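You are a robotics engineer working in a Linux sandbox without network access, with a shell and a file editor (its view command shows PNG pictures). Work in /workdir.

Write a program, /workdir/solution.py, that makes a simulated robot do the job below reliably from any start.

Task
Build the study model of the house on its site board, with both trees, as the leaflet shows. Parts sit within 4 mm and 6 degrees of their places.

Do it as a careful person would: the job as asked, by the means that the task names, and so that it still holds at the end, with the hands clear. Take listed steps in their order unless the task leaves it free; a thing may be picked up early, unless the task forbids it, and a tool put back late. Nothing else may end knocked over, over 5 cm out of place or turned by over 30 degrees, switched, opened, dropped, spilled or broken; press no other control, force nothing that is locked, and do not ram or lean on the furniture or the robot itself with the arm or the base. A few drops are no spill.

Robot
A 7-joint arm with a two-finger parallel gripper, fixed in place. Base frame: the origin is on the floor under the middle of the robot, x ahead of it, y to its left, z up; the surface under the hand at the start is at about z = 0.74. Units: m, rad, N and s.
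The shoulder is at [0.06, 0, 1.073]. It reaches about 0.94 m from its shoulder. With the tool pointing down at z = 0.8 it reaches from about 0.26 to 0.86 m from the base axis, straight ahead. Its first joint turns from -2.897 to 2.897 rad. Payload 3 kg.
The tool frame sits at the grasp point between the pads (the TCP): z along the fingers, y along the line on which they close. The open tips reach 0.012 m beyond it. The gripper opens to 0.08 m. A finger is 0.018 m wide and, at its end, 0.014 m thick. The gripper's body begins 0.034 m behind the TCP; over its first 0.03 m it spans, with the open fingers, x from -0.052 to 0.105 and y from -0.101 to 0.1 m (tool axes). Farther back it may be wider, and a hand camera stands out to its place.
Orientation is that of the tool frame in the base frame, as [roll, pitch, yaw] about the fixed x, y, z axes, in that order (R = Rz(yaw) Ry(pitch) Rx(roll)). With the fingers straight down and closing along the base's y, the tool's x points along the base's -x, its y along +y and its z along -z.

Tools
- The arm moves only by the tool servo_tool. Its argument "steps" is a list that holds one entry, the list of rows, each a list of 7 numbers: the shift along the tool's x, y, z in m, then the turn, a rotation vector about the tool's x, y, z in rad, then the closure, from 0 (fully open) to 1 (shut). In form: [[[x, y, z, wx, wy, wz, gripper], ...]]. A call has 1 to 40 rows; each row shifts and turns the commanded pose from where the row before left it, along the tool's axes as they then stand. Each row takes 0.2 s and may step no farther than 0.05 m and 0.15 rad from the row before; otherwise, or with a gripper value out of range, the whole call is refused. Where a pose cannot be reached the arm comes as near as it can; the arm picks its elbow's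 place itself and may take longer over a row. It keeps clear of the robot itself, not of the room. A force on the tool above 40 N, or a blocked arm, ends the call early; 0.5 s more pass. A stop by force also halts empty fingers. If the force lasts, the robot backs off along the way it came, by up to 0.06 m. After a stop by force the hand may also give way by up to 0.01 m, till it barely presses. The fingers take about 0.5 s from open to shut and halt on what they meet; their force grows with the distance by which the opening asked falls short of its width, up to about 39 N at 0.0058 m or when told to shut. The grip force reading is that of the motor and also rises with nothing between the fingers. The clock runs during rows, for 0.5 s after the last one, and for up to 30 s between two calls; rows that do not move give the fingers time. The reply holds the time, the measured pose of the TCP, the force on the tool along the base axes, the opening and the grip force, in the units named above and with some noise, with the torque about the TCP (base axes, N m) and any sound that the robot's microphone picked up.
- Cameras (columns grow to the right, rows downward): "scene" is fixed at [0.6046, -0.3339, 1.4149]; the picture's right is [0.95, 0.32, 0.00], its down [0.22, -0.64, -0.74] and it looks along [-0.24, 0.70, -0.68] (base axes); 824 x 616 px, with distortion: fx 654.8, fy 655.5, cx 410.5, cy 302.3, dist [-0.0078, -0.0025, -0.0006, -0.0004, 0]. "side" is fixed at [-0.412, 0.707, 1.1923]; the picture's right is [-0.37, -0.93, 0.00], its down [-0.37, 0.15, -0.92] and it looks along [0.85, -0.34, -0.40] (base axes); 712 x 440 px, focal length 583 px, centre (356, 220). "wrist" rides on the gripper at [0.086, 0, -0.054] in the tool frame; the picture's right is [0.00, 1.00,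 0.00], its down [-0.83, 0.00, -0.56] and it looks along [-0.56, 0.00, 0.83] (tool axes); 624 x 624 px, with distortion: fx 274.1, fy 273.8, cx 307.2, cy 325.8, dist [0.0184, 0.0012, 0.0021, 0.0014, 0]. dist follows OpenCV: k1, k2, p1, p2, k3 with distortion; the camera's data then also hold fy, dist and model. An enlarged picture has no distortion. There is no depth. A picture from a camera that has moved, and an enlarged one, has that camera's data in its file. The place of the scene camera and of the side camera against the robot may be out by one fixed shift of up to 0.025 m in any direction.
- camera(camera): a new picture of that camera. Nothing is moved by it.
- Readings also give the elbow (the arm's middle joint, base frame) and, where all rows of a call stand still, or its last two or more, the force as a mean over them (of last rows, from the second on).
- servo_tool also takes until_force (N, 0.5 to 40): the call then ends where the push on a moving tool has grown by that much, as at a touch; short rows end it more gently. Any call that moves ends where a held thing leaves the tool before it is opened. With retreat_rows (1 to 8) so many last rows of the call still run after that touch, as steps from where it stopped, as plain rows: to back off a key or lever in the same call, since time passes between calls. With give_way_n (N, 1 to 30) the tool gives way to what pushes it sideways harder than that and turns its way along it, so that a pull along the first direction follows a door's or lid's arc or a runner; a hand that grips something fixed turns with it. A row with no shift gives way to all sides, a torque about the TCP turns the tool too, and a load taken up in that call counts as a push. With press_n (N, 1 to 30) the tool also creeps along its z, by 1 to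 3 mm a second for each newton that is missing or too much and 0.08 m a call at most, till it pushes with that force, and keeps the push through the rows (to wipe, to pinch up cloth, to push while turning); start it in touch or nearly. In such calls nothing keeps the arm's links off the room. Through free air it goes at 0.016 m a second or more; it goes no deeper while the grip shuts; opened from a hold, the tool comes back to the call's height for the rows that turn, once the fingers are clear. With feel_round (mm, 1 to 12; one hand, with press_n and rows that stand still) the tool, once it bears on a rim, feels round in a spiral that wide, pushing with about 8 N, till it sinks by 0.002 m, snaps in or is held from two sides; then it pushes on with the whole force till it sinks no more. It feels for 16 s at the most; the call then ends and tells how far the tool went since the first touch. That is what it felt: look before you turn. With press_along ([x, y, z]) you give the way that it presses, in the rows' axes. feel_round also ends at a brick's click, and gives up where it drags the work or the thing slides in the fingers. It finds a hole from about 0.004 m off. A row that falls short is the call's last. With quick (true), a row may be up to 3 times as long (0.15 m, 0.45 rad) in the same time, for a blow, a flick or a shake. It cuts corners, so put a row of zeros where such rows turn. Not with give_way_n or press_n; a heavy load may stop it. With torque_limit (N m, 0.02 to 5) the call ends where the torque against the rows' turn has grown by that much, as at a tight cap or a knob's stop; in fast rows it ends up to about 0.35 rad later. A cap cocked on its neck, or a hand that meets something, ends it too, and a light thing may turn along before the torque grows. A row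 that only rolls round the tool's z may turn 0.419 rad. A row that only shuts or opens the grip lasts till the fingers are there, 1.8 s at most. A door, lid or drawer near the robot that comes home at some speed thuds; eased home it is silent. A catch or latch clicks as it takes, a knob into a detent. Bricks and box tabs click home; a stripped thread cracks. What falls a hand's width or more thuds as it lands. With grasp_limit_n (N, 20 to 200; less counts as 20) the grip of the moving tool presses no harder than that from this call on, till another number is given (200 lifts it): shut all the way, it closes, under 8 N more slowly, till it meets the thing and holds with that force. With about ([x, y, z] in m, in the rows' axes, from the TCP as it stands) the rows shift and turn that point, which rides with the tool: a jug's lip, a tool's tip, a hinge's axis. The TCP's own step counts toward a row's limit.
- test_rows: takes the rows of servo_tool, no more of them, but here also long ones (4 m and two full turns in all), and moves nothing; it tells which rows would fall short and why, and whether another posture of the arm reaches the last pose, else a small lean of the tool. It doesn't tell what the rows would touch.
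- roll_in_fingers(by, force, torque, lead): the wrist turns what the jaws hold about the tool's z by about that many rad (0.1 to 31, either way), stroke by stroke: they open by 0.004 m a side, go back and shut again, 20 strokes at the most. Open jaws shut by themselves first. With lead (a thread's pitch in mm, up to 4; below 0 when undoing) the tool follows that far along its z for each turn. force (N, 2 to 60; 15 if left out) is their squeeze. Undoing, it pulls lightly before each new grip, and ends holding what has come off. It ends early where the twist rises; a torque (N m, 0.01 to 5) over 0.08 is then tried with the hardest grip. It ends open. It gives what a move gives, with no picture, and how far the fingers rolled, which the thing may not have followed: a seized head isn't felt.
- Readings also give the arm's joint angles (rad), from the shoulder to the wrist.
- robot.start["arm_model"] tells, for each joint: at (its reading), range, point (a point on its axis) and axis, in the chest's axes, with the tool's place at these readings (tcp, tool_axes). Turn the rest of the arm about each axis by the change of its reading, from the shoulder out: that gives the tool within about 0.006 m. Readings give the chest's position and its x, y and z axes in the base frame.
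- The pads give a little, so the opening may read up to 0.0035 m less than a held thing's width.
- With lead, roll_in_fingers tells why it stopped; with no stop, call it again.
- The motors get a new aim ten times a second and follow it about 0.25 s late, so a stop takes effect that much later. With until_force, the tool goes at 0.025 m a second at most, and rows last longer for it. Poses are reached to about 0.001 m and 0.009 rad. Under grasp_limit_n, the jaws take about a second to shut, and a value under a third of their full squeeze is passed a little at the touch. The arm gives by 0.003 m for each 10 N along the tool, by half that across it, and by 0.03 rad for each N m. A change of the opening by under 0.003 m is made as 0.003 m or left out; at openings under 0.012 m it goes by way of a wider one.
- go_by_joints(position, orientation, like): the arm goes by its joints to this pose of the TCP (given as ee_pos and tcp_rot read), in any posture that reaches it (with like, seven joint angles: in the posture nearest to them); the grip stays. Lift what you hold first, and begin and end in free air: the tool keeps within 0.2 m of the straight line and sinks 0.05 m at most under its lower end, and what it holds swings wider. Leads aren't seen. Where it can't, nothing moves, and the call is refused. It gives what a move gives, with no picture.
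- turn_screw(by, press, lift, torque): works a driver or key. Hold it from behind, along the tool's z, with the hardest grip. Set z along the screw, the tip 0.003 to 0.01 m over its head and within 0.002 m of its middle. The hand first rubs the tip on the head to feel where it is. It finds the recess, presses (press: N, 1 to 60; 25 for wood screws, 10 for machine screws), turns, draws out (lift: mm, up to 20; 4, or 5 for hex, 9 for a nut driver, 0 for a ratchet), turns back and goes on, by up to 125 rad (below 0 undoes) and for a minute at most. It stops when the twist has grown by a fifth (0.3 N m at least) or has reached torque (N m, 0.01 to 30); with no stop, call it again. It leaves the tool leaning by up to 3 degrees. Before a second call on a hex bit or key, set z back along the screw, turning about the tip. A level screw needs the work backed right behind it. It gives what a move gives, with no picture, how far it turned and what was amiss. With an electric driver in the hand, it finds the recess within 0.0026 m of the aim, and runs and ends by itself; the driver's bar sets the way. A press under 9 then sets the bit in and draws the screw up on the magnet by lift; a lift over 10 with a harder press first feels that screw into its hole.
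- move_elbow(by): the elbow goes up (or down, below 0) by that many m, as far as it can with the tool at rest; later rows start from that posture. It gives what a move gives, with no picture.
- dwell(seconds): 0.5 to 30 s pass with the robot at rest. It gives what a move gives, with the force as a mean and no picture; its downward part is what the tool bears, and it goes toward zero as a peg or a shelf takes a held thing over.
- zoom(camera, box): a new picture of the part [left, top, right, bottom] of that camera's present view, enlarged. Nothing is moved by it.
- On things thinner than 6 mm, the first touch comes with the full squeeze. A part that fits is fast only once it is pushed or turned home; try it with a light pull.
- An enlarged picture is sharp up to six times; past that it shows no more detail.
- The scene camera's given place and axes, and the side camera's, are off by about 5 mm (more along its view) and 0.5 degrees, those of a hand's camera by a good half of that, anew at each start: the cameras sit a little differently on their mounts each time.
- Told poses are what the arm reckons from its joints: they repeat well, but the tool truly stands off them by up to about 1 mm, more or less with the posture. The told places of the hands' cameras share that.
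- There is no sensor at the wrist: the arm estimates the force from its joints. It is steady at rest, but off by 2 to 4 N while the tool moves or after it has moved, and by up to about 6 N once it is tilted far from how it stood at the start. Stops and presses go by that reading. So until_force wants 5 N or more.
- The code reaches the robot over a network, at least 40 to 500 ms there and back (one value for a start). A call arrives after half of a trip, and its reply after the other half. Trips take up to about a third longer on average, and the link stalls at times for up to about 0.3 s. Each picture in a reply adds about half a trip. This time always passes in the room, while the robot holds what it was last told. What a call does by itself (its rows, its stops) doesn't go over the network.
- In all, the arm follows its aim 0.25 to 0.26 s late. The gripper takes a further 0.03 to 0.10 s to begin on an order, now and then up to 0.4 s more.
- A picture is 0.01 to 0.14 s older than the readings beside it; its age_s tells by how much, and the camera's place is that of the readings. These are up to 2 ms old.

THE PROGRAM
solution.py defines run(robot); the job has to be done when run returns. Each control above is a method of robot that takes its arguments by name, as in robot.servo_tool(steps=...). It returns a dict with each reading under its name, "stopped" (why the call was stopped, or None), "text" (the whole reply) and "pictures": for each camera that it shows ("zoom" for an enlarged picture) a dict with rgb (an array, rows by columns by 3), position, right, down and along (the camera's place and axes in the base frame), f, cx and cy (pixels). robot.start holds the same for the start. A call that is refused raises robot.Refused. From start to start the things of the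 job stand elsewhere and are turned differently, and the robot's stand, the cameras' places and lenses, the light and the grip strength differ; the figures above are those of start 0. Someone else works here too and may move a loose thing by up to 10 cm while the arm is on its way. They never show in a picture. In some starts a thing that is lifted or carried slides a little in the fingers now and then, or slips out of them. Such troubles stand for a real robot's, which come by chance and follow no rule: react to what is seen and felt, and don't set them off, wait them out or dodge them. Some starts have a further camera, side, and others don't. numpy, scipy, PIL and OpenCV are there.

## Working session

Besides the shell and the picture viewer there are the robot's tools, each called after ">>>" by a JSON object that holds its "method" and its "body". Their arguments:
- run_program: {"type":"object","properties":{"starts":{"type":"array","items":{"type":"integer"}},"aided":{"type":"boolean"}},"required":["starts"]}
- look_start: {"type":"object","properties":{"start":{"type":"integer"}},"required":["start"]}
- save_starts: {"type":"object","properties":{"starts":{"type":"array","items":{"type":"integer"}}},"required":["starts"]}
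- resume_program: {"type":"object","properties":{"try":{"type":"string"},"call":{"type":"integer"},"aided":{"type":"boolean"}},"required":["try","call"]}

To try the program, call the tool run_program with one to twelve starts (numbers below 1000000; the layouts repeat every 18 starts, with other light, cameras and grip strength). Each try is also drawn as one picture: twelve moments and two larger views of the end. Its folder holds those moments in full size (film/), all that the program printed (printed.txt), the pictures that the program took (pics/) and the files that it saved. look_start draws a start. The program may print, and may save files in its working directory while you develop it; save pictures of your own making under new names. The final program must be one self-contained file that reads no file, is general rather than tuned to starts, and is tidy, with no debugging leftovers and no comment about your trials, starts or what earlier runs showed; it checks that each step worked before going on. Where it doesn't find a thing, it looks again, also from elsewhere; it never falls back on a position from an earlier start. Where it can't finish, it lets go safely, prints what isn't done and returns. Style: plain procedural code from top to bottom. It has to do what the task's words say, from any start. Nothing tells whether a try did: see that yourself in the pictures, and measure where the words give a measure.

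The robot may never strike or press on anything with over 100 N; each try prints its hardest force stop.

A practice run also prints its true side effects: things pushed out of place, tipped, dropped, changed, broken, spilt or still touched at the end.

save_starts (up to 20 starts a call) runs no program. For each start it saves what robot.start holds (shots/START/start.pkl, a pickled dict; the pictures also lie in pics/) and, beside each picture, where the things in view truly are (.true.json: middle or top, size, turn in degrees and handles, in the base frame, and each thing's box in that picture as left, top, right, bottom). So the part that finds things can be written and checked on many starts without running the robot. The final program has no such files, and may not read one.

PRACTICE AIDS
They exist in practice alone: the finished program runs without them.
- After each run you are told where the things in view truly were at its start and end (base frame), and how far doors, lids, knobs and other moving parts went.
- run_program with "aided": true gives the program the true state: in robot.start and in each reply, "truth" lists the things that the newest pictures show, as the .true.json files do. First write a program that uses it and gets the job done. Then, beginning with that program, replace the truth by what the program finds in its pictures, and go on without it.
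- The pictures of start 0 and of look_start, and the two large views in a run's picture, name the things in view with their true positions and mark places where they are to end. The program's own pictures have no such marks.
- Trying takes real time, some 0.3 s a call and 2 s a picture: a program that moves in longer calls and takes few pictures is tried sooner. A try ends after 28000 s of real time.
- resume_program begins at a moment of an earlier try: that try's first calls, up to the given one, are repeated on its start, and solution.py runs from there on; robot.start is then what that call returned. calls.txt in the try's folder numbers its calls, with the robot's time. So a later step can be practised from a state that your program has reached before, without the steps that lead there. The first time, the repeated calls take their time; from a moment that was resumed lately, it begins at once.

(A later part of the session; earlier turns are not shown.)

```bash
cd /workdir && sed -n 900,1400p solution.py
```

```text
def top_grid(job, cell):
    """The corner of a grid over the table, and a mask of its cells that lie on the top."""
    corner = job["top"].min(0) - 0.1
    mask = np.zeros(((job["top"].max(0) + 0.1 - corner) / cell).astype(int), np.uint8)
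    return corner, cv2.fillConvexPoly(mask, ((job["top"] - corner) / cell)[:, ::-1].astype(np.int32), 1)


def level_map(views, evidences, corner, cell, size, height):
    """How far the views agree on a colour in each cell of a level grid."""
    plane = np.array([[0, cell, corner[0]], [cell, 0, corner[1]], [0, 0, height], [0, 0, 1]])
    total = np.zeros((*size, 2), np.float32)
    for view, image in zip(views, evidences):
        lens = np.array([[view["f"], 0, view["centre"][0]], [0, view["f"], view["centre"][1]], [0, 0, 1]])
        votes = cv2.warpPerspective(image, lens @ inv(where(view))[:3] @ plane, size[::-1],
                                    flags=cv2.WARP_INVERSE_MAP | cv2.INTER_LINEAR)
        total += votes[..., :2] * (votes[..., 2:] < height)
    return ((total[..., 0] + 0.1) / (total[..., 1] + 0.3)) ** 2


def find_top(job, views):
    """Learns the outline of the table's top."""
    cell = 5 * MM
    corner, mask = top_grid(job, cell)
    evidences = [evidence(view, *backdrop(job, view), TABLE) for view in views]
    green = level_map(views, evidences, corner, cell, mask.shape, job["table"]) > 0.5
    green = cv2.morphologyEx(green.astype(np.uint8), cv2.MORPH_OPEN, np.ones((7, 7), np.uint8))
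    if green.sum() * cell ** 2 > 0.2:
        job["top"] = cv2.convexHull(np.argwhere(green).astype(np.int32))[:, 0] * cell + corner


def search(job, kind, views, stances, count):
    """The likeliest poses of a thing, by where the views agree on its colours.

    A stance is a pose over the table and the angle by which that may be turned about the vertical.
    """
    shape = SHAPES[kind]
    cell = float(np.clip(np.median(np.ptp(shape["bounds"], axis=0)) / 22, 3.5 * MM, 10 * MM))
    corner, top = top_grid(job, cell)
    rows = probes(shape, 1.3 * cell)
    colours = rows[:, 3].astype(int)
    evidences = {colour: [evidence(view, *backdrop(job, view), colour) for view in views] for colour in set(colours)}

    @functools.lru_cache(maxsize=None)
    def layer(colour, level):
        return level_map(views, evidences[colour], corner, cell, top.shape, job["table"] + level * cell)

    results = []
    for rest, sweep in stances:
        centre = apply(rest, shape["centre"])
        rest = shift(-centre[0], -centre[1]) @ rest
        points = apply(rest, rows[:, :3]) / cell
        stack = [layer(colour, round(level)).ravel() for colour, level in zip(colours, points[:, 2])]
        presence = np.max([layer(colour, round(centre[2] / cell)) for colour in evidences], axis=0)
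        seeds = np.flatnonzero(cv2.dilate(presence, np.ones((7, 7), np.uint8)) * top > 0.3)
        places = np.c_[np.unravel_index(seeds, top.shape)] * cell + corner
        for yaw in spaced(0, sweep, 1.3 / norm(points[:, :2], axis=1).max()) if len(seeds) else ():
            offsets = apply(turn(z=yaw), points)[:, :2].round().astype(int) @ [top.shape[1], 1]
            score = sum(weight * one.take(seeds + offset, mode="clip")
                        for one, offset, weight in zip(stack, offsets, rows[:, 4].tolist()))
            for _ in range(3):
                best = score.argmax()
                results.append((score[best], shift(*places[best], job["table"]) @ turn(z=yaw) @ rest))
                score[np.abs(places - places[best]).max(1) < 0.03] = -1
    return best_few(kind, results, count, 4 * cell)


def search_freely(job, kind, views, middle, radius):
    """The likeliest poses of a thing that may lie any way near a place: a swarm of guesses climbs the evidence."""
    shape, cell, random = SHAPES[kind], 3 * MM, np.random.default_rng(0)
    corner, size = np.r_[middle[:2] - radius, job["table"] - 2 * cell], (int(2 * radius / cell),) * 2
    rows = probes(shape, 1.5 * cell)
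    colours, layers = np.unique(rows[:, 3].astype(int), return_inverse=True)
    grid = []
    for colour in colours:
        evidences = [evidence(view, *backdrop(job, view), colour) for view in views]
        grid.append(np.dstack([level_map(views, evidences, corner, cell, size, corner[2] + k * cell) * (k > 1)
                               for k in range(60)]))
    grid = np.array(grid)
    chances = grid.max(0).astype(float).ravel() ** 4
    places = np.c_[np.unravel_index(random.choice(len(chances), 1500, p=chances / chances.sum()), grid.shape[1:])] * 1.0
    turns, scores = Rotation.random(1500, 0).as_matrix(), np.full(1500, -1.0)
    for spread in np.geomspace(0.5, 0.03, 90):
        new_turns = Rotation.from_rotvec(random.normal(0, spread, (1500, 3))).as_matrix() @ turns
        new_places = places + random.normal(0, 0.5 * spread * shape["radius"] / cell, (1500, 3))
        cells = (new_turns @ (rows[:, :3] - shape["centre"]).T / cell + new_places[..., None]).round().astype(int)
        indices = np.ravel_multi_index((layers, *cells.transpose(1, 0, 2)), grid.shape, "clip")
        new_scores = grid.take(indices) @ rows[:, 4]
        better = new_scores > scores
        turns[better], places[better], scores[better] = new_turns[better], new_places[better], new_scores[better]
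    poses = [pose(R, corner + place * cell) @ shift(*-shape["centre"]) for R, place in zip(turns, places)]
    return best_few(kind, zip(scores, poses), 8, 3 * cell)


def best_few(kind, results, count, distance):
    """Of pairs of a score and a pose, the best poses that lie well apart."""
    chosen = []
    for score, T in sorted(results, key=lambda result: -result[0]):
        if score > 0.08 and len(chosen) < count and all(apart(kind, T, other) > distance for other in chosen):
            chosen.append(T)
    return chosen


def twins(kind, T):
    """The poses in which a thing looks just as it does in this one."""
    count = SHAPES[kind]["symmetry"]
    return [T @ turn(z=2 * PI * k / count) for k in range(count)]


def apart(kind, T, other):
    """How far a thing's corners lie from each other in two poses, at the most."""
    corners = solid(SHAPES[kind]["bounds"])["corners"]
    return min(norm(apply(twin, corners) - apply(other, corners), axis=1).max() for twin in twins(kind, T))


def set_pose(thing, T, sigma=ON_A_TOP, base=(), anchor=None):
    """Sets a thing's pose. It rides on the base chain, and fits move it about the anchor."""
    anchor = shift(*apply(T, SHAPES[thing["kind"]]["centre"])) if anchor is None else anchor
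    thing["link"].update(link(inv(where({"chain": base})) @ anchor, sigma))
    thing["offset"].update(link(inv(anchor) @ T))
    thing["chain"] = [*base, thing["link"], thing["offset"]]


def centre_of(thing):
    return apply(where(thing), SHAPES[thing["kind"]]["centre"])


def overlaps(job, thing, T, share=0.025):
    """Tells whether the thing, in this pose, would share that much of its room with the table or a known thing.

    The wall rack looks much the same either way round, so a wall may stand or lean anywhere in it.
    """
    shape = SHAPES[thing["kind"]]
    core = apply(T, shape["skin"][::2, :3] - 2 * MM * shape["skin"][::2, 3:6])
    sunk = thing is not job["board"] and core[:, 2].min() < job["table"] - 2 * MM
    racked = thing["kind"].endswith("wall") and T[2, 2] > 0.85 and T[2, 3] > job["table"] + RACK_FLOOR / 2
    return sunk or any(inside(SHAPES[other["kind"]], apply(inv(where(other)), core)).mean() > share
                       for other in known(job) if other is not thing and not (racked and other["kind"] == "wall rack"))


def best_views(views, thing, others, count):
    """The views that show the most of the thing."""
    lines = [(view, outline(view, thing, others)) for view in views]
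    worth = [np.sqrt(line["scale"]) @ (1 - 0.8 * burnt_out(view, line["pixels"])) for view, line in lines]
    return [views[k] for k in np.argsort(worth)[::-1][:count] if worth[k] > 0]


def try_pose(job, thing, views, T, sigma, reach):
    """Fits the thing from a pose that is out by up to the reach (mm). Returns how well its edges fit, and where."""
    set_pose(thing, T, sigma)
    views = best_views(views, thing, known(job), 3 + (sigma == ANYHOW))
    fit(views, [thing], [thing["link"]], known(job), [step for step in (20, 12, 7, 4, 2.5, 1.5) if step <= reach])
    return agreement(views, thing, known(job))[0], where(thing)


def try_guess(job, thing, views, T, sigma, reach):
    """Like try_pose, for a place where the thing has not been seen yet: colours, room and past errors count too."""
    score, T = try_pose(job, thing, views, T, sigma, reach)
    best = best_views(views, thing, known(job), 3) if score > 0.3 else []
    witnesses = sum(agreement([view], thing, known(job))[1] > 0.06 for view in best
                    if in_picture(view, project(view, centre_of(thing))[0]))
    if witnesses < min(2, len(views)) or overlaps(job, thing, T):
        return 0.0, T
    refuted = any(kind == thing["kind"] and apart(kind, T, other) < 3 * MM for kind, other in job["refuted"])
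    return score * colour_match(best, thing, known(job)) - 0.15 * refuted, T


def follow(job, thing, views):
    """Fits a thing afresh where it was last seen. Tells whether it is still there."""
    before = where(thing)
    score, T = try_pose(job, thing, views, before, AS_BEFORE, 4)
    for sigma in (NEAR_A_TOP, ANYHOW):
        if score < 0.75:
            score, T = best_of([(score + 0.05, T), try_pose(job, thing, views, before, sigma, 7)])
    thing["found"] = score > 0.6
    set_pose(thing, T if thing["found"] else before)
    return thing["found"]


@functools.lru_cache(maxsize=None)
def lookalikes(kind):
    """The quarter and half turns after which a thing fills nearly the same room, yet does not look quite the same."""
    shape, chosen = SHAPES[kind], [np.eye(4)]
    for T in [about(shape["middle"], pose(R)) for R in Rotation.create_group("O").as_matrix()]:
        if (inside(shape, apply(T, shape["points"]), 6 * MM).mean() > 0.8
                and all(apart(kind, T, other) > 1 * MM for other in chosen)):
            chosen.append(T)
    return chosen[1:]


def best_fit(job, thing, views, guesses, sigma=ON_A_TOP, enough=SURE, tries=0):
    """Fits the thing from each guess, and leaves it in the pose that is borne out best. Tells whether that will do.

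    While it has tries left and no good fit, it starts again from near the best few.
    """
    kind, shape = thing["kind"], SHAPES[thing["kind"]]
    before = where(thing) if thing["chain"] else None
    results = [(0.0, before)]
    for reach, T in itertools.product((4, max(7, shape["radius"] / MM / 4)), guesses):
        if best_of(results)[0] < 0.88:
            results.append(try_guess(job, thing, views, T, sigma, reach))
    score, T = best_of(results)
    for reach, flip in itertools.product((4, 7), lookalikes(kind)):
        if score > 0.3 and (sigma == ANYHOW or norm((T @ flip - T)[2]) < 0.1):
            results.append(try_guess(job, thing, views, T @ flip, sigma, reach))
    while len(results) < tries and 0.3 < best_of(results)[0] < 0.88:
        for T, flip in itertools.product(best_few(kind, results, 5, 4 * MM), [np.eye(4)] * 2 + lookalikes(kind)):
            jolt = about(shape["middle"], from_six(np.random.normal(0, sigma)))
            results.append(try_guess(job, thing, views, T @ flip @ jolt, sigma, 7))
    score, T = best_of(results)
    thing.update({"score": score, "found": score > (0.5 if kind in FURNISHINGS else enough), "hemmed in": None})
    if thing["found"] or before is not None:
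        set_pose(thing, T if thing["found"] else before)
    else:
        thing["chain"] = []
    return thing["found"]


def rack_places(job, kind):
    """The poses in which a known rack would hold a part of this kind, or a rack of this kind the known parts."""
    places = []
    for (rack, ending, x, y), other in itertools.product(RACK_SLOTS, known(job)):
        slot = shift(x * MM, y * MM, RACK_FLOOR)
        if other["kind"] == rack and kind.endswith(ending):
            places.append(where(other) @ slot)
        elif kind == rack and other["kind"].endswith(ending) and where(other)[2, 3] > job["table"] + 3 * MM:
            places += [twin @ inv(slot) for twin in twins(other["kind"], where(other))]
    return sorted(places, key=lambda T: -sum(apart(kind, T, other) < 0.015 for other in places))[:5]


def find(job, thing, views, sigma=ON_A_TOP):
    """Looks for a thing all over the views."""
    kind, shape = thing["kind"], SHAPES[thing["kind"]]
    if kind == "leaflet":
        facing = turn(z=to_polar(job, where(job["board"]))[0] - PI / 2 - 1.0) @ shift(z=2 * MM) @ turn(x=LEAFLET_LEAN)
        return best_fit(job, thing, views, search(job, kind, views, [(facing, 2.0)], 4))
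    if best_fit(job, thing, views, rack_places(job, kind)):
        return True
    levels = (0, RACK_FLOOR) if kind.endswith(("wall", "column")) else (0,)
    guesses = [search(job, kind, views, [(shift(z=level), 2 * PI / shape["symmetry"])], 4) for level in levels]
    return best_fit(job, thing, views, sum(guesses, []), sigma)


def look_down_from(job, bearing, distance, roll, lean=0.0, points=None):
    """Takes the hand high over the table and returns a list with the wrist camera's view from there."""
    goal = from_polar(job, bearing, np.clip(distance, 0.34, 0.66), job["table"] + 0.31, roll, 0.0, lean)
    return look(job, "wrist", points) if travel(job, goal) else []


def find_board(job):
    """Looks from above wherever the fixed cameras suggest a board, and then all along the table."""
    board, places = job["board"], []
    for name in job["fixed"]:
        places += [to_polar(job, T)[:2] for T in search(job, board["kind"], look(job, name), [(np.eye(4), 2 * PI)], 1)]
    start = to_polar(job, job["hand"])
    places += [(start[0] + offset, 0.5) for offset in (0.0, 0.5, -0.5)]
    for bearing, distance in places:
        views = look_down_from(job, bearing, distance - 0.08, 0.0)
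        if views and find(job, board, views, (0.01, 0.01, 0.005, 0.01, 0.01, 0.15)):
            return
    raise RuntimeError("the site board was not found")


def calibrate_wrist(job):
    """Views the board from four sides to learn how the wrist camera sits. Returns the wide views taken meanwhile."""
    board, wide, close = job["board"], [], []
    bearing, distance = to_polar(job, where(board))[:2]
    for roll, lean, back in ((0.0, 0.0, 0.06), (PI / 2, 0.3, 0.04), (-PI / 2, 0.3, 0.04), (-PI, 0.0, 0.02)):
        place = bearing + back * np.sin(roll) / distance, distance - back * np.cos(roll)
        views = look_down_from(job, *place, roll, lean)
        wide += views
        close += look(job, "wrist", around(board, 5 * MM)) if views else []
    results = []
    for T in [shift(*where(board)[:2, 3], job["table"]) @ turn(z=yaw_of(where(board)) + half) for half in (0, PI)]:
        for one in [job["mount"]] + [view["chain"][0] for view in close]:
            one["T"] = one["prior"]
        set_pose(board, T, (0.01, 0.01, 0.3 * MM, 0, 0, 0.1))
        fit(close, [board], [job["mount"], board["link"]], [], (45, 30, 20, 12, 8, 5, 3))
        fit(close, [board], [job["mount"], board["link"]] + [view["chain"][0] for view in close], [], (2, 1.5))
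        results.append((agreement(close, board, [])[0], where(board), job["mount"]["T"]))
    score, T, job["mount"]["T"] = best_of(results)
    require(score > 0.75, "the views of the site board do not agree")
    job["table"] = T[2, 3]
    set_pose(board, T)
    fit(close, [board], [board["link"]] + [view["chain"][0] for view in close], [], (2, 1.5))
    return wide


def calibrate_fixed(job):
    """Learns how the fixed cameras truly sit, by the known things. A camera is trusted once the board fits well."""
    board = job["board"]
    for name, camera in job["fixed"].items():
        views, results = look(job, name, around(board, 0.06)), [(0.85, camera["T"])]
        offsets, reaches = [np.zeros(3)], (3, 2, 1.5)
        if name not in job["trusted"]:
            offsets, reaches = [*offsets, *0.013 * ring(6), *0.026 * ring(12)], (12, 8, 5, *reaches)
        for T in [camera["T"] @ shift(*offset) for offset in offsets]:
            camera["T"] = T
            fit(views, known(job), [camera], known(job), reaches)
            score, seen = agreement(views, board, known(job))
            results.append((score * (seen > 0.15), camera["T"]))
            if score > 0.93:
                break
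        score, camera["T"] = best_of(results)
        if score > 0.85:
            job["trusted"].add(name)


def fixed_views(job, points=None, names=("scene", "side")):
    """New views of those fixed cameras whose true place is known."""
    return [view for name in names if name in job["trusted"] for view in look(job, name, points)]


def close_views(job, points):
    """A new view of the wrist camera round the points, and one of the scene camera if the former is dazzled."""
    return look(job, "wrist", points) + fixed_views(job, points, ["scene"] if job["casts"]["wrist"][2] > -0.1 else [])


def survey(job):
    """Finds the board, learns the cameras' places by it, and looks for all the other things."""
    find_board(job)
    views = calibrate_wrist(job)
    calibrate_fixed(job)
    bearing = to_polar(job, where(job["board"]))[0]
    for offset in (-0.55, 0.55):
        views += look_down_from(job, bearing + offset, 0.55, 0.0) + fixed_views(job, names=["scene"])
    find_top(job, views)
    for thing in 2 * job["things"][1:]:
        if thing["score"] < 0.8:
            thing["found"] = False
            find(job, thing, views)
    calibrate_fixed(job)


def new_thing(kind):
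    return {"kind": kind, "link": {}, "offset": {}, "chain": [], "found": False, "score": 0.0, "step": None,
            "stood aside": False, "hemmed in": None}


def new_job(robot):
    start = robot.start
    hand = pose(Rotation.from_euler("xyz", start["tcp_rot"]).as_matrix(), start["ee_pos"])
    mount = inv(hand) @ told_camera(start["pictures"]["wrist"])
    shoulder = np.add(start["chest position"], start["arm_model"]["point"][1])
    things = [new_thing(kind) for kind in ("site board", *FURNISHINGS, *PARTS)]
    job = {"robot": robot, "things": things, "board": things[0], "held": None, "table": TABLE_HEIGHT,
           "shoulder": shoulder, "top": shoulder[:2] + ring(16)[:, :2],
           "rolls": np.array(start["arm_model"]["range"][6]), "aim": hand, "aim_doubt": np.eye(6), "closure": 0.0,
           "told_mount": mount, "mount": link(mount, [4 * MM] * 3 + [0.008] * 3), "casts": {}, "trusted": set(),
           "refuted": [], "in vain": [], "trouble": "no hold brings the part to its seat",
           "fixed": {name: link(told_camera(picture), [0.02] * 3 + [0.01] * 3)
                     for name, picture in start["pictures"].items() if name != "wrist"}}
    right = unit(np.multiply(start["pictures"]["scene"]["right"], [1, 1, 0]))
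    job["axes"] = np.array([right, np.cross(UP, right)])
    take_reading(job, start)
    return job


# ---------------------------------------------------------------- choosing a hold

def face_holds(shape, axis, low, high, swings):
    """The holds on one pair of parallel faces, which only the soft pads may touch: the tool's poses and their costs."""
    runs = [[(low + high) / 2] if k == axis else spaced(*shape["bounds"][:, k], MM) for k in range(3)]
    points = np.array(list(itertools.product(*runs)))

    def sides(margin):
        across = np.eye(3)[axis] * ((high - low) / 2 + margin)
        return inside(shape, points + across).astype(int) + inside(shape, points - across)

    points = points[sides(-2 * MM) > 0]
    jutting = sides(0.2 * MM) > 0
    faces = (sides(-0.2 * MM) == 2) & ~jutting
    centre = np.where(np.arange(3) == axis, (low + high) / 2, shape["centre"])
    tools, shares = [], []
    for frame in pose(np.roll(np.eye(3), 1 - axis, axis=1), centre) @ swings:
        x, _, z = apply(inv(frame), points).T
        for side in np.arange(-12, 13) * max(2 * MM, np.abs(x).max() / 12):
            deepest = (z - 15.7 * MM * jutting)[np.abs(x - side) < 10 * MM].min(initial=1) + 1.5 * MM
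            on_pad = z[faces & (np.abs(x - side) < 8 * MM)]
            for depth in deepest - np.array([0, 2, 4, 6]) * MM:
                share = np.sum(on_pad < depth + 11.5 * MM) / PAD_AREA
                if share > 0.14:
                    tools.append(frame @ shift(side, 0, depth))
                    shares.append(share)
    tools, shares = np.reshape(tools, (-1, 4, 4)), np.array(shares)
    lever = norm(tools[:, :3, 3] - shape["centre"], axis=1) + norm(tools[:, :2, 3] - shape["centre"][:2], axis=1)
    return tools, 0.3 / shares - 1.7 * shares + lever / 0.08 - 0.7 * np.log(1 + faces.sum())


@functools.lru_cache(maxsize=None)
def holds(kind):
    """All ways to hold a part: the tool's poses in the part's frame, the widths, and how poor each hold is."""
    shape, found = SHAPES[kind], []
    swings = np.array([turn(y=k * PI / 24) @ turn(z=flip) for k in range(48) for flip in (0, PI)])
    for height, radius in shape["balls"]:
        tools = np.concatenate([twin @ swings @ shift(z=-5.5 * MM) for twin in twins(kind, shift(z=height))])
        found.append((tools, np.full(len(tools), 2 * radius), np.zeros(len(tools))))
    boxes = [*shape["boxes"], shape["bounds"]] if len(shape["boxes"]) else []
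    for axis, low, high in sorted({(axis, *box[:, axis].round(5)) for box in boxes for axis in range(3)}):
        if high - low < WIDEST - PLAY:
            tools, costs = face_holds(shape, axis, low, high, swings)
            found.append((tools, np.full(len(tools), high - low), costs))
    tools, widths, costs = (np.concatenate(column) for column in zip(*found))
    return tools, widths, costs - costs.min()


def ramp(value, easy, limit):
    """A cost that grows from 0 at the easy value to 1 at the limit, and is infinite beyond."""
    share = np.maximum((value - easy) / (limit - easy), 0)
    return np.where(share > 1, np.inf, share ** 2)


def awkwardness(job, tools, widths):
    """How badly each of many tool poses suits the arm.

    That is infinite out of reach, where the hand meets the table, and where the wrist leans out into the room.
    It is high where the hand has already been in vain.
    """
    polar = to_polar(job, tools)
    flange = tools[:, :3, 3] - 0.212 * tools[:, :3, 2] - job["shoulder"]
    along = (flange * tools[:, :3, 2]).sum(1)
    stretch = np.hypot(along, norm(np.cross(flange, tools[:, :3, 2]), axis=1) - 0.088)
    spare_roll = np.ptp(job["rolls"]) / 2 - np.abs(polar[:, 3] - job["rolls"].mean())
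    lean = np.arccos(np.clip(-tools[:, 2, 2], -1, 1))
    room = inland(np.vstack([job["top"], job["shoulder"][:2]]), tools[:, :3, 3] - 0.3 * tools[:, :3, 2])
    lowest = (tools[:, 2, 3] + (tools[:, 2, :3] @ hand_shape(0.0)["corners"].T).min(1)
              - np.abs(tools[:, 2, 1]) * (widths + PLAY) / 2)
    tried = sum(norm((tools - T) * [1, 1, 1, 40], axis=(1, 2)) < 0.5 for T in job["in vain"])
    return (3 * tried + 3 * lean + ramp(lean, 0.5, 1.1) + ramp(stretch, 0.66, 0.715) + ramp(stretch, 0.22, 0.14)
            + ramp(spare_roll, 0.5, 0.1) + np.where(lean > 0.4, ramp(room, 0.05, -0.03), 0)
            + np.where(lowest < job["table"] + (-MM if job["held"] else 1.5 * MM), np.inf, 0))


def crowding(points, own_points, tool, width):
    """How near the hand comes to other things when it stands round a part; infinite where it would touch."""
    hand = hand_shape(round(width + PLAY, 3))
    if gap(own_points, hand, tool, 2 * MM) < 1.5 * MM:
        return np.inf
    return 2 * float(ramp(gap(points, hand, tool, 10 * MM), 10 * MM, 1.2 * MM))


def blindness(job, tool, backdrop):
    """How much of the held part the cameras would not see in this tool pose, or not see before the bare table."""
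    part = job["held"]
    points = apply(tool @ inv(job["hand_link"]["T"]) @ where(part), SHAPES[part["kind"]]["skin"][::7, :3])
    solids = [(SHAPES[thing["kind"]], where(thing), 4 * MM * backdrop) for thing in known(job) if thing is not part]
    solids.append((hand_shape(round(part["width"], 3)), tool, 0))
    shares = []
    for camera in [tool @ job["mount"]["T"]] + [job["fixed"][name]["T"] for name in job["trusted"]]:
        eye = camera[:3, 3]
        to_table = (job["table"] - eye[2]) / (points[:, 2:] - eye[2])
        ends = eye + (points - eye) * np.clip(to_table, 1, 5 if backdrop else 1)
        aside = abs(unit(eye - tool[:3, 3]) @ tool[:3, 1])
        shares.append((1 - hidden(eye, ends, solids).mean()) * (min(1, 0.1 + 2 * aside) if backdrop and shares else 1))
    return 1.7 - shares[0] - 0.7 * max(shares[1:], default=0)


def prospects(job, kind, targets):
    """For each target pose, how awkward the further moves between them would be until the part stands upright."""
    values = np.array([0.0 if T[2, 2] > 0.9 else 99.0 for T in targets])
    if values.any():
        grips, widths, costs = holds(kind)
        table = np.array([awkwardness(dict(job, held=None), T @ grips, widths) for T in targets])
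        for _ in range(3):
            values = np.minimum(values, 2 + (table + costs + (table + values[:, None]).min(0)).min(1))
    return values


def tipping(job, part):
    """How the closing fingers are to tip a part: toward the robot, if it is the wide wall and stands far out."""
    T = where(part)
    far = part["kind"] == "window wall" and not job["held"] and T[2, 2] > 0.999 and to_polar(job, T)[1] > 0.8
    return about(5 * MM * UP, turn(x=0.11 * far * unit(T[:2, 3] - job["shoulder"][:2]) @ T[:2, 1]))


def choose_hold(job, part, targets, without=()):
    """The best hold by which the part gets to one of the target poses: its grip, width and target, or None."""
    T, own = where(part) @ tipping(job, part), SHAPES[part["kind"]]["points"][:0 if job["held"] else None]
    if job["held"]:
        grips, widths, costs = (inv(T) @ job["hand_link"]["T"])[None], np.array([part["width"]]), np.zeros(1)
    else:
        grips, widths, costs = holds(part["kind"])
        costs = costs + awkwardness(job, T @ grips, widths)
        grips, widths, costs = (column[np.isfinite(costs)] for column in (grips, widths, costs))
    totals = np.array([costs + awkwardness(job, target @ grips, widths) + later
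                       for target, later in zip(targets, prospects(job, part["kind"], targets))])
    points = obstacles(job, [part, *without])
    near = [points[norm(points[:, :2] - place[:2, 3], axis=1) < 0.3] for place in [*targets, T]]
    taken, put = {0} if job["held"] else set(), set()
    for _ in range(4000 if totals.size else 0):
        t, g = np.unravel_index(totals.argmin(), totals.shape)
        start, end = T @ grips[g], targets[t] @ grips[g]
        if not np.isfinite(totals[t, g]):
            break
        if g not in taken:
            taken.add(g)
            totals[:, g] += crowding(near[-1], apply(T, own), start, widths[g])
        elif (t, g) not in put:
            put.add((t, g))
            totals[t, g] += crowding(near[t], apply(targets[t], own), end, widths[g])
            totals[t, g] += blindness(job, shift(z=HOVER) @ end, False) if job["held"] else 0
```

```bash
cd /workdir && sed -n 1400,1720p solution.py
```

```text
            totals[t, g] += blindness(job, shift(z=HOVER) @ end, False) if job["held"] else 0
        else:
            alike = np.einsum("nij,ij->n", grips[:, :3, :3], grips[g, :3, :3]) > 2.99
            way = [] if job["held"] else route(job, job["aim"], start) + [shift(z=0.1) @ start]
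            if way and not in_reach(job, way):
                totals[:, alike] = np.inf
            elif not in_reach(job, way + route(job, way[-1] if way else job["aim"], end)):
                totals[t, alike] = np.inf
            else:
                return {"grip": grips[g], "width": widths[g], "target": targets[t], "cost": totals[t, g]}
    return None


def choose_push(job, part, without=()):
    """The best stroke by which the shut fingertips push the part toward more room, or into reach.

    Returns the tool's poses at its start, abreast of the part's centre and at its end, or None.
    """
    T, hand, fingers, strokes = where(part), hand_shape(0.0), solid(hand_shape(0.0)["boxes"][-8:]), []
    own, centre, points = apply(T, SHAPES[part["kind"]]["points"]), centre_of(part), obstacles(job, [part, *without])
    heights = np.arange(own[:, 2].min() + 3 * MM, own[:, 2].max(), 3 * MM)
    beside = KDTree(points[points[:, 2] > heights[0]])
    stances = np.array([shift(0, side * MM, height) @ turn(z=k * PI / 2) @ turn(y=PI + lean) @ shift(z=-12 * MM)
                        for side in (-12, -6, 0, 6, 12) for height in heights
                        for k in range(4) for lean in (0, 0.4, -0.4, 0.8, -0.8)])
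    for way in STROKE * ring(48):
        if not any(overlaps(job, part, shift(*share * way) @ T) for share in (0.25, 0.5, 0.75, 1)):
            room = np.minimum(beside.query(own + way)[0], 0.04).mean() + min(inland(job["top"], centre + way), 0.1)
            room -= 2 * max(to_polar(job, shift(*centre + way))[1] - 0.75, 0)
            tools = shift(*centre[:2]) @ turn(z=np.arctan2(way[1], way[0])) @ stances
            costs = awkwardness(job, tools, 0.0) + (tools[:, 2, 3] + np.abs(stances[:, 1, 3]) - 3 * room) / 0.01
            strokes += [(cost, tool, way) for cost, tool in zip(costs, tools) if np.isfinite(cost)]
    for _, tool, way in sorted(strokes, key=lambda stroke: stroke[0]):
        if gap(own, hand, shift(z=2 * MM) @ tool) > 0 or gap(points, hand, tool) < 1.2 * MM:
            continue
        start = tool
        while gap(own, hand, start) < 3 * MM:
            start = shift(*-way / 20) @ start
        if (gap(own, fingers, start) < 6 * MM and np.isfinite(awkwardness(job, start[None], 0.0))
                and all(gap(points, hand, shift(*share * way) @ start) > 1.2 * MM for share in (0, 0.33, 0.67, 1))
                and in_reach(job, route(job, job["aim"], start) + [shift(*way) @ start])):
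            return start, tool, shift(*way) @ start
    return None


def bare_places(job, count):
    """The middles of the widest bare stretches of the table that are in easy reach."""
    cell, chosen = 0.01, []
    corner, bare = top_grid(job, cell)
    cells = ((obstacles(job, [job["held"]])[:, :2] - corner) / cell).astype(int)
    bare[tuple(cells[np.all((cells >= 0) & (cells < bare.shape), axis=1)].T)] = 0
    places = np.argwhere(bare) * cell + corner
    room = cv2.distanceTransform(bare, cv2.DIST_L2, 5)[bare > 0] * cell
    strain = np.maximum(np.abs(norm(places - job["shoulder"][:2], axis=1) - 0.5) - 0.15, 0)
    worth = np.minimum(room, 0.13) - 0.3 * strain
    for _ in range(count):
        chosen.append(shift(*places[worth.argmax()], job["table"]))
        worth[norm(places - chosen[-1][:2, 3], axis=1) < 0.1] = -1
    return chosen


def free_spots(job, part):
    """Poses on the table in which the part can be set aside."""
    points, bounds = obstacles(job, [part]), solid(SHAPES[part["kind"]]["bounds"])
    spots = [place @ turn(z=k * PI / 4) @ rest
             for place, k, rest in itertools.product(bare_places(job, 4), range(8), rests_of(part["kind"]))]
    return [T for T in spots
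            if inland(job["top"], apply(T, bounds["corners"])).min() > 0 and gap(points, bounds, T) > 0.02]


def rests_of(kind):
    """The ways in which a part rests safely on a level top, with its centre over the origin."""
    shape, rests = SHAPES[kind], []
    tips = [turn(x=k * PI / 2) for k in range(4)] + [turn(y=PI / 2), turn(y=-PI / 2)]
    for height, radius in shape["balls"]:
        tips = [np.eye(4)] + twins(kind, turn(x=np.arccos((radius - shape["rods"][0, 2]) / height)))[::3]
    for tip in tips @ shift(*-shape["centre"]):
        points = apply(tip, shape["points"])
        depth = -points[:, 2].min()
        sole = points[points[:, 2] < MM - depth, :2]
        if len(shape["balls"]) or min(*sole.max(0), *-sole.min(0)) > 0.05 * depth:
            rests.append(shift(z=depth) @ tip)
    return rests


# ---------------------------------------------------------------- keeping track of the things

def placed(job):
    return [thing for thing in job["things"] if thing["step"] is not None]


def planned_pose(job, number):
    """Where the leaflet puts the part of a step."""
    _, x, y, z, yaw, _ = STEPS[number]
    return where(job["board"]) @ shift(x * MM, y * MM, z * MM) @ turn(z=np.radians(yaw))


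def reach_of(kind):
    return SHAPES[kind]["bounds"][1, :2].max()


def nearest_twin(kind, T, other):
    return max(twins(kind, T), key=lambda twin: np.sum(twin[:3, :3] * other[:3, :3]))


def seat_pose(job, number):
    """Where the part of a step fits best, as the parts that take it truly stand."""
    T = planned_pose(job, number)
    points, planned, true = apply(T, SHAPES[STEPS[number][0]]["points"]), [], []
    for support in placed(job):
        if support["step"] in STEPS[number][5]:
            nominal = nearest_twin(support["kind"], planned_pose(job, support["step"]), where(support))
            local = apply(inv(nominal), points)
            local = local[inside(SHAPES[support["kind"]], local, 1.5 * MM)]
            planned += list(apply(nominal, local) @ [1, 1j, 0])
            true += list(apply(where(support), local) @ [1, 1j, 0])
    if not planned:
        return T
    before, after = np.mean(planned), np.mean(true)
    angle = np.angle(np.vdot(planned - before, true - after))
    return shift(after.real, after.imag) @ turn(z=angle) @ shift(-before.real, -before.imag) @ T


def track_board(job, views):
    """Follows a small shift of the board, if the views clearly show one."""
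    board, before = job["board"], where(job["board"])
    score, seen = agreement(best_views(views, board, known(job), 3), board, known(job))
    if seen > 0.1 and score < 0.6:
        set_pose(board, best_of([(0.8, before), try_pose(job, board, views, before, ON_A_TOP, 7)])[1])


def review(job, views, things):
    """Checks that the things still are where they were, and looks for those that are gone."""
    track_board(job, views)
    for thing in things:
        score, seen = agreement(best_views(views, thing, known(job), 1), thing, known(job))
        if seen > 0.2 and score < 0.45:
            double, thing["found"] = new_thing(thing["kind"]), False
            set_pose(double, where(thing))
            thing["found"] = follow(job, double, views) and apart(thing["kind"], where(double), where(thing)) < 5 * MM
            if not thing["found"]:
                thing["step"] = None
                follow(job, thing, views) or find(job, thing, views)


def loose(job):
    return [thing for thing in known(job) if thing["step"] is None and thing is not job["held"]]


def over_board(job, thing):
    """Tells whether a part was last seen on or over the site board."""
    local = apply(inv(where(job["board"])) @ where(thing), SHAPES[thing["kind"]]["points"])
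    return thing["kind"] in PARTS and inside(SHAPES["site board"], local * [1, 1, 0], 1 * MM).any()


def sits_in_place(job, part, number):
    """Looks closely whether a part sits where a step wants it. If so, it rides on the board from now on."""
    board, kind, seat = job["board"], part["kind"], seat_pose(job, number)
    set_pose(part, seat, (0.3 * MM, 0.3 * MM, 0, 0, 0, 0.3 * MM / reach_of(kind)), board["chain"], seat)
    points = np.vstack([around(part, 0.01), seat[:3, 3] + 0.07 * ring(8)])
    views = look(job, "wrist", points) + fixed_views(job, points, ["scene"])
    set_pose(board, where(board))
    others = [thing for thing in known(job) if thing is not job["held"]] + [part]
    fit(views, [part, board] + placed(job), [part["link"], board["link"]] + view_links(views), others, (2, 1.0))
    score = agreement(views, part, others)[0]
    rival = new_thing(part["kind"])
    others = [thing for thing in others if thing is not part]
    set_pose(rival, where(part), ANYHOW)
    fit(views, [rival], [rival["link"]], others, (7, 4, 2.5, 1.5))
    askew = ((around(rival, 0) - around(part, 0))[:, 2].max() > 3.2 * MM or apart(kind, where(rival), seat) > 8 * MM)
    askew = askew and agreement(views, rival, others)[0] > score + 0.04
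    plain = any(fits > 0.8 and seen > 0.1 for fits, seen in (agreement([view], part, others) for view in views))
    return (score > 0.55 or plain) and not askew and apart(kind, where(part), seat) < 2.5 * MM


def look_round(job, middle, radius):
    """Views a patch of the table from all sides."""
    bearing, distance = to_polar(job, shift(*middle))[:2]
    rim, views = [*middle[:2], job["table"] + 0.03] + radius * ring(8), []
    for roll in (1.4, 0.0, -1.6, -3.1):
        views += look_down_from(job, bearing + 0.05 * np.sin(roll) / distance, distance - 0.05 * np.cos(roll), roll,
                                points=rim)
    return views + fixed_views(job, rim)


def search_patch(job, thing, guesses, middle, radius=None):
    """Looks for a thing, however it may lie, in a patch of the table. Tells whether it was found.

    What shows in a wide patch has to be borne out by a close look, which is one without a radius.
    """
    kind, wide, thing["found"] = thing["kind"], radius is not None, False
    radius = radius or 0.05 + 1.4 * SHAPES[kind]["radius"]
    views = look_round(job, middle, radius)
    review(job, views, [other for other in known(job) if other["kind"].endswith("rack")])
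    guesses = guesses + search_freely(job, kind, views, middle, radius) + rack_places(job, kind)
    if wide and (best_fit(job, thing, views, guesses, ANYHOW, 0.55) or find(job, thing, views)):
        if not search_patch(job, thing, [where(thing)], centre_of(thing)):
            job["refuted"].append((kind, where(thing)))
    elif not wide and best_fit(job, thing, views, guesses, ANYHOW, 0.7, 250):
        review(job, views, [other for other in known(job) if other is not thing])
    return thing["found"]


def look_for(job, thing):
    """Looks for a thing: first round its last place, then all along the table.

    Both ends of a plain wall look alike; its foot is taken to be the lower one, or the one nearer to where it was.
    """
    kind, bearing = thing["kind"], to_polar(job, where(job["board"]))[0]
    last = [where(thing)] if thing["chain"] else []
    seats = [seat_pose(job, number) for number in open_steps(job)[:1] if PARTS[number] == kind]
    patches = [(centre_of(thing), radius) for radius in (None, 0.22) if last]
    patches += [(from_polar(job, bearing + offset, 0.55, 0, 0)[:3, 3], 0.3) for offset in (0.0, -0.6, 0.6)]
    require(any(search_patch(job, thing, last + seats, *patch) for patch in 2 * patches), f"a {kind} was not found")
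    if kind in PLAIN and last:
        ends = [where(thing), where(thing) @ lookalikes(kind)[0]]
        set_pose(thing, min(ends, key=lambda T: norm(T[:2, 3] - last[0][:2, 3]) + 2 * T[2, 3]))


# ---------------------------------------------------------------- taking and carrying

def fit_grip(job, views, slides):
    """Fits the held part as it last sat in the fingers and as if it had slid in the given ways.

    It is left as it last sat. Returns how well that fits, how well the best slide fits, and the part's pose after it.
    A fit that needs a fixed camera to be far out of its place counts less.
    """
    part, pads = job["held"], job["hand_link"]["T"] @ shift(z=5.5 * MM)
    cameras = view_links(view for view in views if view["name"] != "wrist")
    trials = [(slide, LOOSELY_HELD, (6, 4, 2, 1.2)) for slide in slides]
    results = []
    for slide, sigma, reaches in trials + [(np.eye(4), sigma, (2.5, 1.2)) for sigma in (LOOSELY_HELD, FIRMLY_HELD)]:
        for one in cameras:
            one["T"] = one["prior"]
        set_pose(part, pads @ slide @ shift(z=-5.5 * MM) @ part["in hand"], sigma, [job["hand_link"]], pads)
        fit(views, [part], [part["link"]] + cameras, known(job), reaches)
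        strain = sum(norm(to_six(one["T"]) / (one["sigma"] + 1e-4)) ** 2 for one in cameras)
        results.append((agreement(views, part, known(job))[0] - min(0.004 * strain, 0.1), where(part)))
    return results[-1][0], *best_of(results[:-1])


def take_in_slide(job, T):
    """Records that the held part has slid to this pose. Flat faces stay flat on the pads."""
    part = job["held"]
    slide = inv(job["hand_link"]["T"]) @ T @ inv(part["in hand"])
    slide = slide if part["kind"] == "tree" else from_six(to_six(slide) * ALONG_PADS)
    part.update({"in hand": slide @ part["in hand"], "steady": True})
    set_pose(part, T, FIRMLY_HELD, [job["hand_link"]], job["hand"])


def check_grip(job, views):
    """Tells whether it is known how the held part sits. A small slide is taken in if several views show it well.

    Each alarm raises the bar for the next, so that a misleading backdrop can't hold up the work.
    """
    part = job["held"]
    several = sum(agreement([view], part, known(job))[1] > 0.13 for view in views) > 1
    firm, slid, T = fit_grip(job, views, [shift(z=3 * MM), shift(z=-3 * MM)] if several else [shift(z=2 * MM)])
    gain = (slid - firm) * (apart(part["kind"], T, where(part)) > 1 * MM)
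    if several and slid > 0.85 and gain > 0.6 * part["doubt"]:
        take_in_slide(job, T)
        part["doubt"] += 0.03
    elif firm < 0.55 - part["doubt"] or gain > part["doubt"]:
        part.update(steady=False, doubt=part["doubt"] + 0.05)
    return part["steady"]


def inspect_grip(job):
    """Shows the held part to the cameras before the bare table, and learns anew how it sits in the fingers."""
    part = job["held"]
    rise(job)
    here = to_polar(job, raised(job, shift(z=job["table"] - job["aim"][2, 3]) @ job["aim"]))
    middle = to_polar(job, where(job["board"]))[0]
    places = itertools.product(middle + np.linspace(-0.7, 0.7, 8), (0.4, 0.52, 0.64), spaced(*job["rolls"], 0.6))
    tools = np.array([from_polar(job, bearing, far, here[2], roll, *here[4:]) for bearing, far, roll in places])
    costs = awkwardness(job, tools, part["width"]) + ramp(inland(job["top"], tools[:, :3, 3]), 0.15, 0.05)
    for k in np.flatnonzero(np.isfinite(costs)):
        costs[k] += blindness(job, tools[k], True) + 0.5 * norm(tools[k, :2, 3] - job["hand"][:2, 3])
    require(any(travel(job, tools[k]) for k in np.argsort(costs)[:5]), "the part can't be shown to the cameras")
    views = look(job, "wrist", around(part, 0.025)) + fixed_views(job, around(part, 0.025))
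    swings = (0, 0.15, -0.15, 0.35, -0.35, 0.6, -0.6)
    slides = [shift(z=drop) @ turn(y=swing) for drop in (0, 5 * MM) for swing in swings]
    _, score, T = fit_grip(job, views, slides)
    require(score > 0.5, f"the {part['kind']} is not seen in the fingers")
    take_in_slide(job, T)


def pick_up(job, part, hold):
    """Takes the part by the hold and lifts it."""
    kind, before, width, grip = part["kind"], where(part), hold["width"], tipping(job, part) @ hold["grip"]
    set_fingers(job, width + PLAY + 2 * norm((grip - hold["grip"])[:3, 3]))
    ready = before @ grip @ shift(z=-0.035)
    require(travel(job, raised(job, ready)), f"the {kind} is out of reach")
    review(job, look(job, "wrist") + fixed_views(job, names=["scene"]), loose(job))
    require(part["found"] and apart(kind, where(part), before) < 5 * MM, f"the {kind} has been moved")
    require(np.isfinite(crowding(obstacles(job, [part]), np.zeros((0, 3)), before @ grip, width)),
            f"something has been put next to the {kind}")
    move(job, [ready], 0.02)
    views = close_views(job, around(part, 0.01))
    if not follow(job, part, views):
        job["refuted"].append((kind, before))
    require(part["found"] and apart(kind, where(part), before) < 5 * MM, f"the {kind} is not where it was seen")
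    tool = nearest_twin(kind, where(part), before) @ grip
    part["found"] = False
    job["in vain"].append(tool)
    move(job, [tool @ shift(z=-0.025), tool], until_force=10)
    set_fingers(job, width, width - 3 * MM, 0.0)
    require(abs(job["reading"]["opening"] - width + 1 * MM) < 3.5 * MM, f"the fingers missed the {kind}")
    job["in vain"].pop()
    centred = from_six(to_six(inv(job["hand"]) @ tool) * ALONG_PADS)
    part.update({"in hand": centred @ inv(hold["grip"]), "width": width, "steady": kind not in ("tree", "column"),
                 "found": True, "doubt": 0.1, "stood aside": False, "hemmed in": False})
    job["held"] = part
    set_pose(part, job["hand"] @ part["in hand"], FIRMLY_HELD, [job["hand_link"]], job["hand"])
    move(job, [shift(z=0.014) @ job["aim"]], 0.005)
    move(job, [raised(job, tool)], 0.025)


def carry_over(job, targets):
    """Carries the held part over one of the target poses, and makes sure how it is held. Returns that pose."""
    part = job["held"]
```

```bash
cd /workdir && sed -n 1720,2004p solution.py
```

```text
    part = job["held"]
    for _ in range(5):
        if not part["steady"]:
            inspect_grip(job)
        hold = choose_hold(job, part, targets)
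        require(hold and travel(job, raised(job, hold["target"] @ hold["grip"])),
                f"the {part['kind']} can't be carried as it is held")
        if check_grip(job, close_views(job, around(part, 0.012))):
            return hold["target"]
    raise RuntimeError(f"the {part['kind']} keeps sliding in the fingers")


# ---------------------------------------------------------------- putting down

def held_pose(job):
    """The held part's pose as the arm reckons it."""
    return job["hand"] @ inv(job["hand_link"]["T"]) @ where(job["held"])


def tool_for(job, T):
    """The tool pose that puts the held part at a pose."""
    return T @ inv(held_pose(job)) @ job["hand"]


def gauge(job, number):
    """Measures the held part against its seat. Returns the seat as the arm reckons it, or None after a slide."""
    part, board = job["held"], job["board"]
    seat = seat_pose(job, number)
    corners = solid(SHAPES[part["kind"]]["bounds"])["corners"]
    points = np.vstack([around(part, 0.01), apply(seat, corners), seat[:3, 3] + 0.07 * ring(8)])
    views = look(job, "wrist", points) + fixed_views(job, np.vstack([points, points * [1, 1, 0] + job["table"] * UP]))
    if not check_grip(job, views):
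        return None
    set_pose(board, where(board))
    free = [part["link"], board["link"]] + view_links(views)
    for support in placed(job):
        if support["step"] in STEPS[number][5]:
            sway = 0.006 * STEPS[support["step"]][3] * MM
            set_pose(support, where(support), (sway, sway, 0, 0, 0, sway / reach_of(support["kind"])), board["chain"])
            free.append(support["link"])
    fit(views, [part, board] + placed(job), free, known(job), (2.5, 1.5, 1, 1))
    seat = nearest_twin(part["kind"], seat_pose(job, number), where(part))
    board["found"] = agreement(views, board, known(job))[0] > 0.5
    require(board["found"], "the site board has been moved")
    return job["hand"] @ inv(job["hand_link"]["T"]) @ seat


def misses(job, seat):
    """How far the held part's foot is from standing over the seat: along the arm's two level axes, and by its turn."""
    T = held_pose(job)
    return np.r_[job["axes"] @ (T[:3, 3] - seat[:3, 3]), rotvec(T @ inv(seat))[2] * reach_of(job["held"]["kind"])]


def settle(job, seat):
    """Lines the held part up over the seat.

    The arm does not follow changes under a millimetre, so each axis that is out goes away and comes back anew.
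    """
    reach = reach_of(job["held"]["kind"])
    for count in range(25):
        miss = misses(job, seat)
        out = np.abs(miss) > (0.12 + 0.004 * count) * MM
        if not out.any():
            break
        away = np.random.uniform(0.7, 1.3, 3) * np.sign(miss) * [3 * MM, 3 * MM, 0.025]
        foot = shift(*held_pose(job)[:3, 3])
        away, back = (shift(*step[:2] @ job["axes"]) @ foot @ turn(z=step[2]) @ inv(foot) @ job["aim"]
                      for step in (-away * out, -0.4 * miss / [1, 1, reach] * out))
        move(job, [away, away, back, back], free_air=False)


def line_up(job, number, offset):
    """Brings the held part just over its seat, measuring and correcting. Returns the seat, or None after a slide."""
    kind = job["held"]["kind"]
    seat = nearest_twin(kind, seat_pose(job, number), held_pose(job))
    for _ in range(3):
        move(job, [tool_for(job, shift(z=HOVER) @ seat)], 0.015)
        seat = gauge(job, number)
        if seat is None:
            return None
        if apart(kind, held_pose(job), shift(z=HOVER) @ seat) < 2 * MM:
            break
    settle(job, seat @ offset)
    return seat


def lower(job, seat):
    """Lowers the held part in short steps until it bears on something. Tells whether that is at the seat's height."""
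    start, top = job["aim"], job["hand"][:3, 3]
    depth = held_pose(job)[2, 3] - seat[2, 3]
    for drop in np.linspace(min(depth, 4 * MM), depth + 2 * MM, 2 + int(abs(depth) / (2.8 * MM))):
        move(job, [shift(z=-drop) @ start], 1.3 * MM, free_air=False)
        went = top - job["hand"][:3, 3]
        if drop - went[2] > 1.6 * MM or (drop < 5 * MM and norm(went[:2]) > 0.75 * MM):
            break
    return went[2] > depth - 1.5 * MM


def release(job):
    """Opens the fingers where the held part rests, and draws the hand back."""
    move(job, [shift(z=job["hand"][2, 3] - job["aim"][2, 3] - 0.5 * MM) @ job["aim"]], free_air=False)
    width = job["held"]["width"]
    let_go(job)
    set_fingers(job, width + PLAY)
    move(job, [job["aim"] @ shift(z=-0.035)], 0.01)


def put_in(job, number):
    """Fits the held part into its seat and lets it go. With each try, the aim goes on round a widening spiral."""
    part, kind, phase = job["held"], PARTS[number], np.random.uniform()
    for count in range(12):
        spread = 0.25 * MM * np.sqrt(max(count - 1, 0))
        twist = 0.5 * spread * np.sin(1.7 * count) / reach_of(kind)
        offset = shift(*spread * ring(1, phase + 0.382 * count)[0]) @ turn(z=twist)
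        carry_over(job, twins(kind, seat_pose(job, number)))
        seat = line_up(job, number, offset)
        if seat is None:
            continue
        above = job["aim"]
        if lower(job, seat) and sits_in_place(job, new_thing(kind), number):
            release(job)
            part["found"] = sits_in_place(job, part, number)
            require(part["found"], f"the {kind} does not sit in its place")
            part["step"] = number
            return
        part["steady"] = count % 2 == 0
        move(job, [shift(z=2 * MM) @ above], 0.005)
    raise RuntimeError(f"the {kind} does not go in")


def set_aside(job, targets):
    """Puts the held part down on the table in one of the poses."""
    part = job["held"]
    spot = carry_over(job, targets)
    move(job, [tool_for(job, shift(z=HOVER) @ spot)], 0.015)
    require(lower(job, spot) or lower(job, spot), f"the {part['kind']} does not come down on the table")
    release(job)
    set_pose(part, spot)
    require(follow(job, part, close_views(job, around(part, 0.01))), f"the {part['kind']} did not stay put")
    part["stood aside"] = spot[2, 2] > 0.9


# ---------------------------------------------------------------- the job

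def push(job, start, middle, end):
    """Makes a stroke with the shut fingertips, and backs off."""
    ready = start @ shift(z=-0.035)
    job["in vain"].append(middle)
    set_fingers(job, 0.0)
    require(travel(job, raised(job, ready)), "the part is out of reach")
    move(job, [ready, start, end], until_force=10)
    move(job, [shift(*(start - end)[:3, 3] / 4) @ end])


def move_aside(job, part):
    """Takes a part to a bare stretch of the table, if there is a hold for that. Tells whether there was."""
    spots = free_spots(job, part)
    hold = choose_hold(job, part, spots)
    if hold:
        part["step"] = None
        pick_up(job, part, hold)
        set_aside(job, spots)
    return hold is not None


def hemmed_in(job, part):
    """Tells whether a part has to be got out now, because the growing house would leave the hand no good hold on it."""
    if part["hemmed in"] is None and part["kind"] in PARTS:
        last = max(number for number in open_steps(job) if PARTS[number] == part["kind"])
        house = [dict(new_thing(PARTS[number]), chain=[link(planned_pose(job, number))]) for number in range(last)]
        parts = [thing for thing in loose(job) if thing["kind"] in PARTS]
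        now, later = (choose_hold(dict(job, things=job["things"] + more), part, [where(part)], parts)
                      for more in ([], house))
        part["hemmed in"] = bool(now) and (not later or later["cost"] > now["cost"] + 3)
    return part["hemmed in"]


def make_room(job, part):
    """Where no good hold takes a part to its seat: sets it aside, or a neighbour that is in the way, or pushes it."""
    part["hemmed in"] = True
    if move_aside(job, part):
        return
    others = [thing for thing in known(job) if thing is not part and thing["kind"] in PARTS
              and not overlaps(job, thing, shift(z=8 * MM) @ where(thing), 0.01)]
    bounds, spots = solid(SHAPES[part["kind"]]["bounds"]), free_spots(job, part)
    others.sort(key=lambda thing: gap(apply(where(thing), SHAPES[thing["kind"]]["points"]), bounds, where(part), 0.2))
    groups = [group for count in (1, 2, 3) for group in itertools.combinations(others[:5], count)]
    groups.sort(key=lambda group: sum(thing["step"] is not None for thing in group))
    for group in groups:
        if choose_hold(job, part, spots, group) and any(move_aside(job, thing) for thing in group):
            return
    stroke = choose_push(job, part)
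    for group in () if stroke else groups:
        if choose_push(job, part, group) and any(move_aside(job, thing) for thing in group):
            return
    part["found"] = False
    job["refuted"].append((part["kind"], where(part)))
    require(stroke, f"the hand finds no hold on the {part['kind']}")
    push(job, *stroke)


def put_down_by_touch(job):
    """Lays the held part on a bare stretch of the table, however it may sit in the fingers."""
    bearing, distance = to_polar(job, bare_places(job, 1)[0])[:2]
    low = from_polar(job, bearing, distance, job["table"] + 0.014, to_polar(job, job["hand"])[3])
    require(travel(job, shift(z=0.03) @ raised(job, low)), "the part can't be put down")
    attempt(job, move, [low], until_force=7)
    if job["held"]:
        release(job)


def free_hand(job):
    """Ends whatever was broken off, so that the hand is empty and clear."""
    if not job["held"] and job["closure"] == 1:
        set_fingers(job, job["reading"]["opening"] + PLAY)
    rise(job)
    if job["held"]:
        attempt(job, set_aside, free_spots(job, job["held"]))
        rise(job)
    if job["held"]:
        put_down_by_touch(job)
        rise(job)


def work_on(job, number):
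    """Takes the next action toward a step of the leaflet."""
    kind = STEPS[number][0]
    free_hand(job)
    if wound_up(job):
        stand_back(job)
    spare = [thing for thing in job["things"] if thing["kind"] == kind and thing["step"] is None]
    for thing in [job["board"]] + spare + [thing for thing in job["things"] if over_board(job, thing)]:
        if not thing["found"]:
            look_for(job, thing)
    for part in spare:
        if apart(kind, where(part), seat_pose(job, number)) < 2.5 * MM:
            set_pose(part, seat_pose(job, number), base=job["board"]["chain"])
            part["step"] = number
            return
    seats = [(PARTS[later], planned_pose(job, later)) for later in open_steps(job)]
    strays = [thing for thing in loose(job) if (over_board(job, thing) or hemmed_in(job, thing))
              and all(apart(kind, where(thing), T) > 4 * MM for kind, T in seats[1:] if kind == thing["kind"])]
    for part in strays or spare:
        hold = part["kind"] == kind and len(strays) < 2 and choose_hold(job, part, twins(kind, seat_pose(job, number)))
        if hold and (hold["cost"] < POOR_HOLD or part["stood aside"]):
            pick_up(job, part, hold)
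            put_in(job, number)
            return
    make_room(job, max(strays or spare[:1], key=lambda thing: around(thing, 0)[:, 2].mean()))


def open_steps(job):
    return sorted(set(range(len(STEPS))) - {thing["step"] for thing in placed(job)})


def look_over(job):
    """Looks at the finished house from all sides. A part that is out of place opens its step again."""
    free_hand(job)
    review(job, look_round(job, centre_of(job["board"]), 0.2), [job["board"]] + placed(job))


def attempt(job, action, *arguments, **options):
    """Runs an action, and notes why if it is broken off. Tells whether it ran to its end."""
    try:
        action(job, *arguments, **options)
    except (RuntimeError, job["robot"].Refused) as trouble:
        job["trouble"] = trouble
        return False
    return True


def run(robot):
    job = new_job(robot)
    if attempt(job, survey) or attempt(job, survey):
        actions = [0] * len(STEPS)
        while open_steps(job) and max(actions) < 18:
            number = open_steps(job)[0]
            actions[number] += 1
            attempt(job, work_on, number)
            if not open_steps(job):
                attempt(job, look_over)
        attempt(job, free_hand)
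        attempt(job, stand_back)
    if open_steps(job):
        print(f"Gave up: {job['trouble']}. Not done: {', '.join(PARTS[number] for number in open_steps(job))}.")
```

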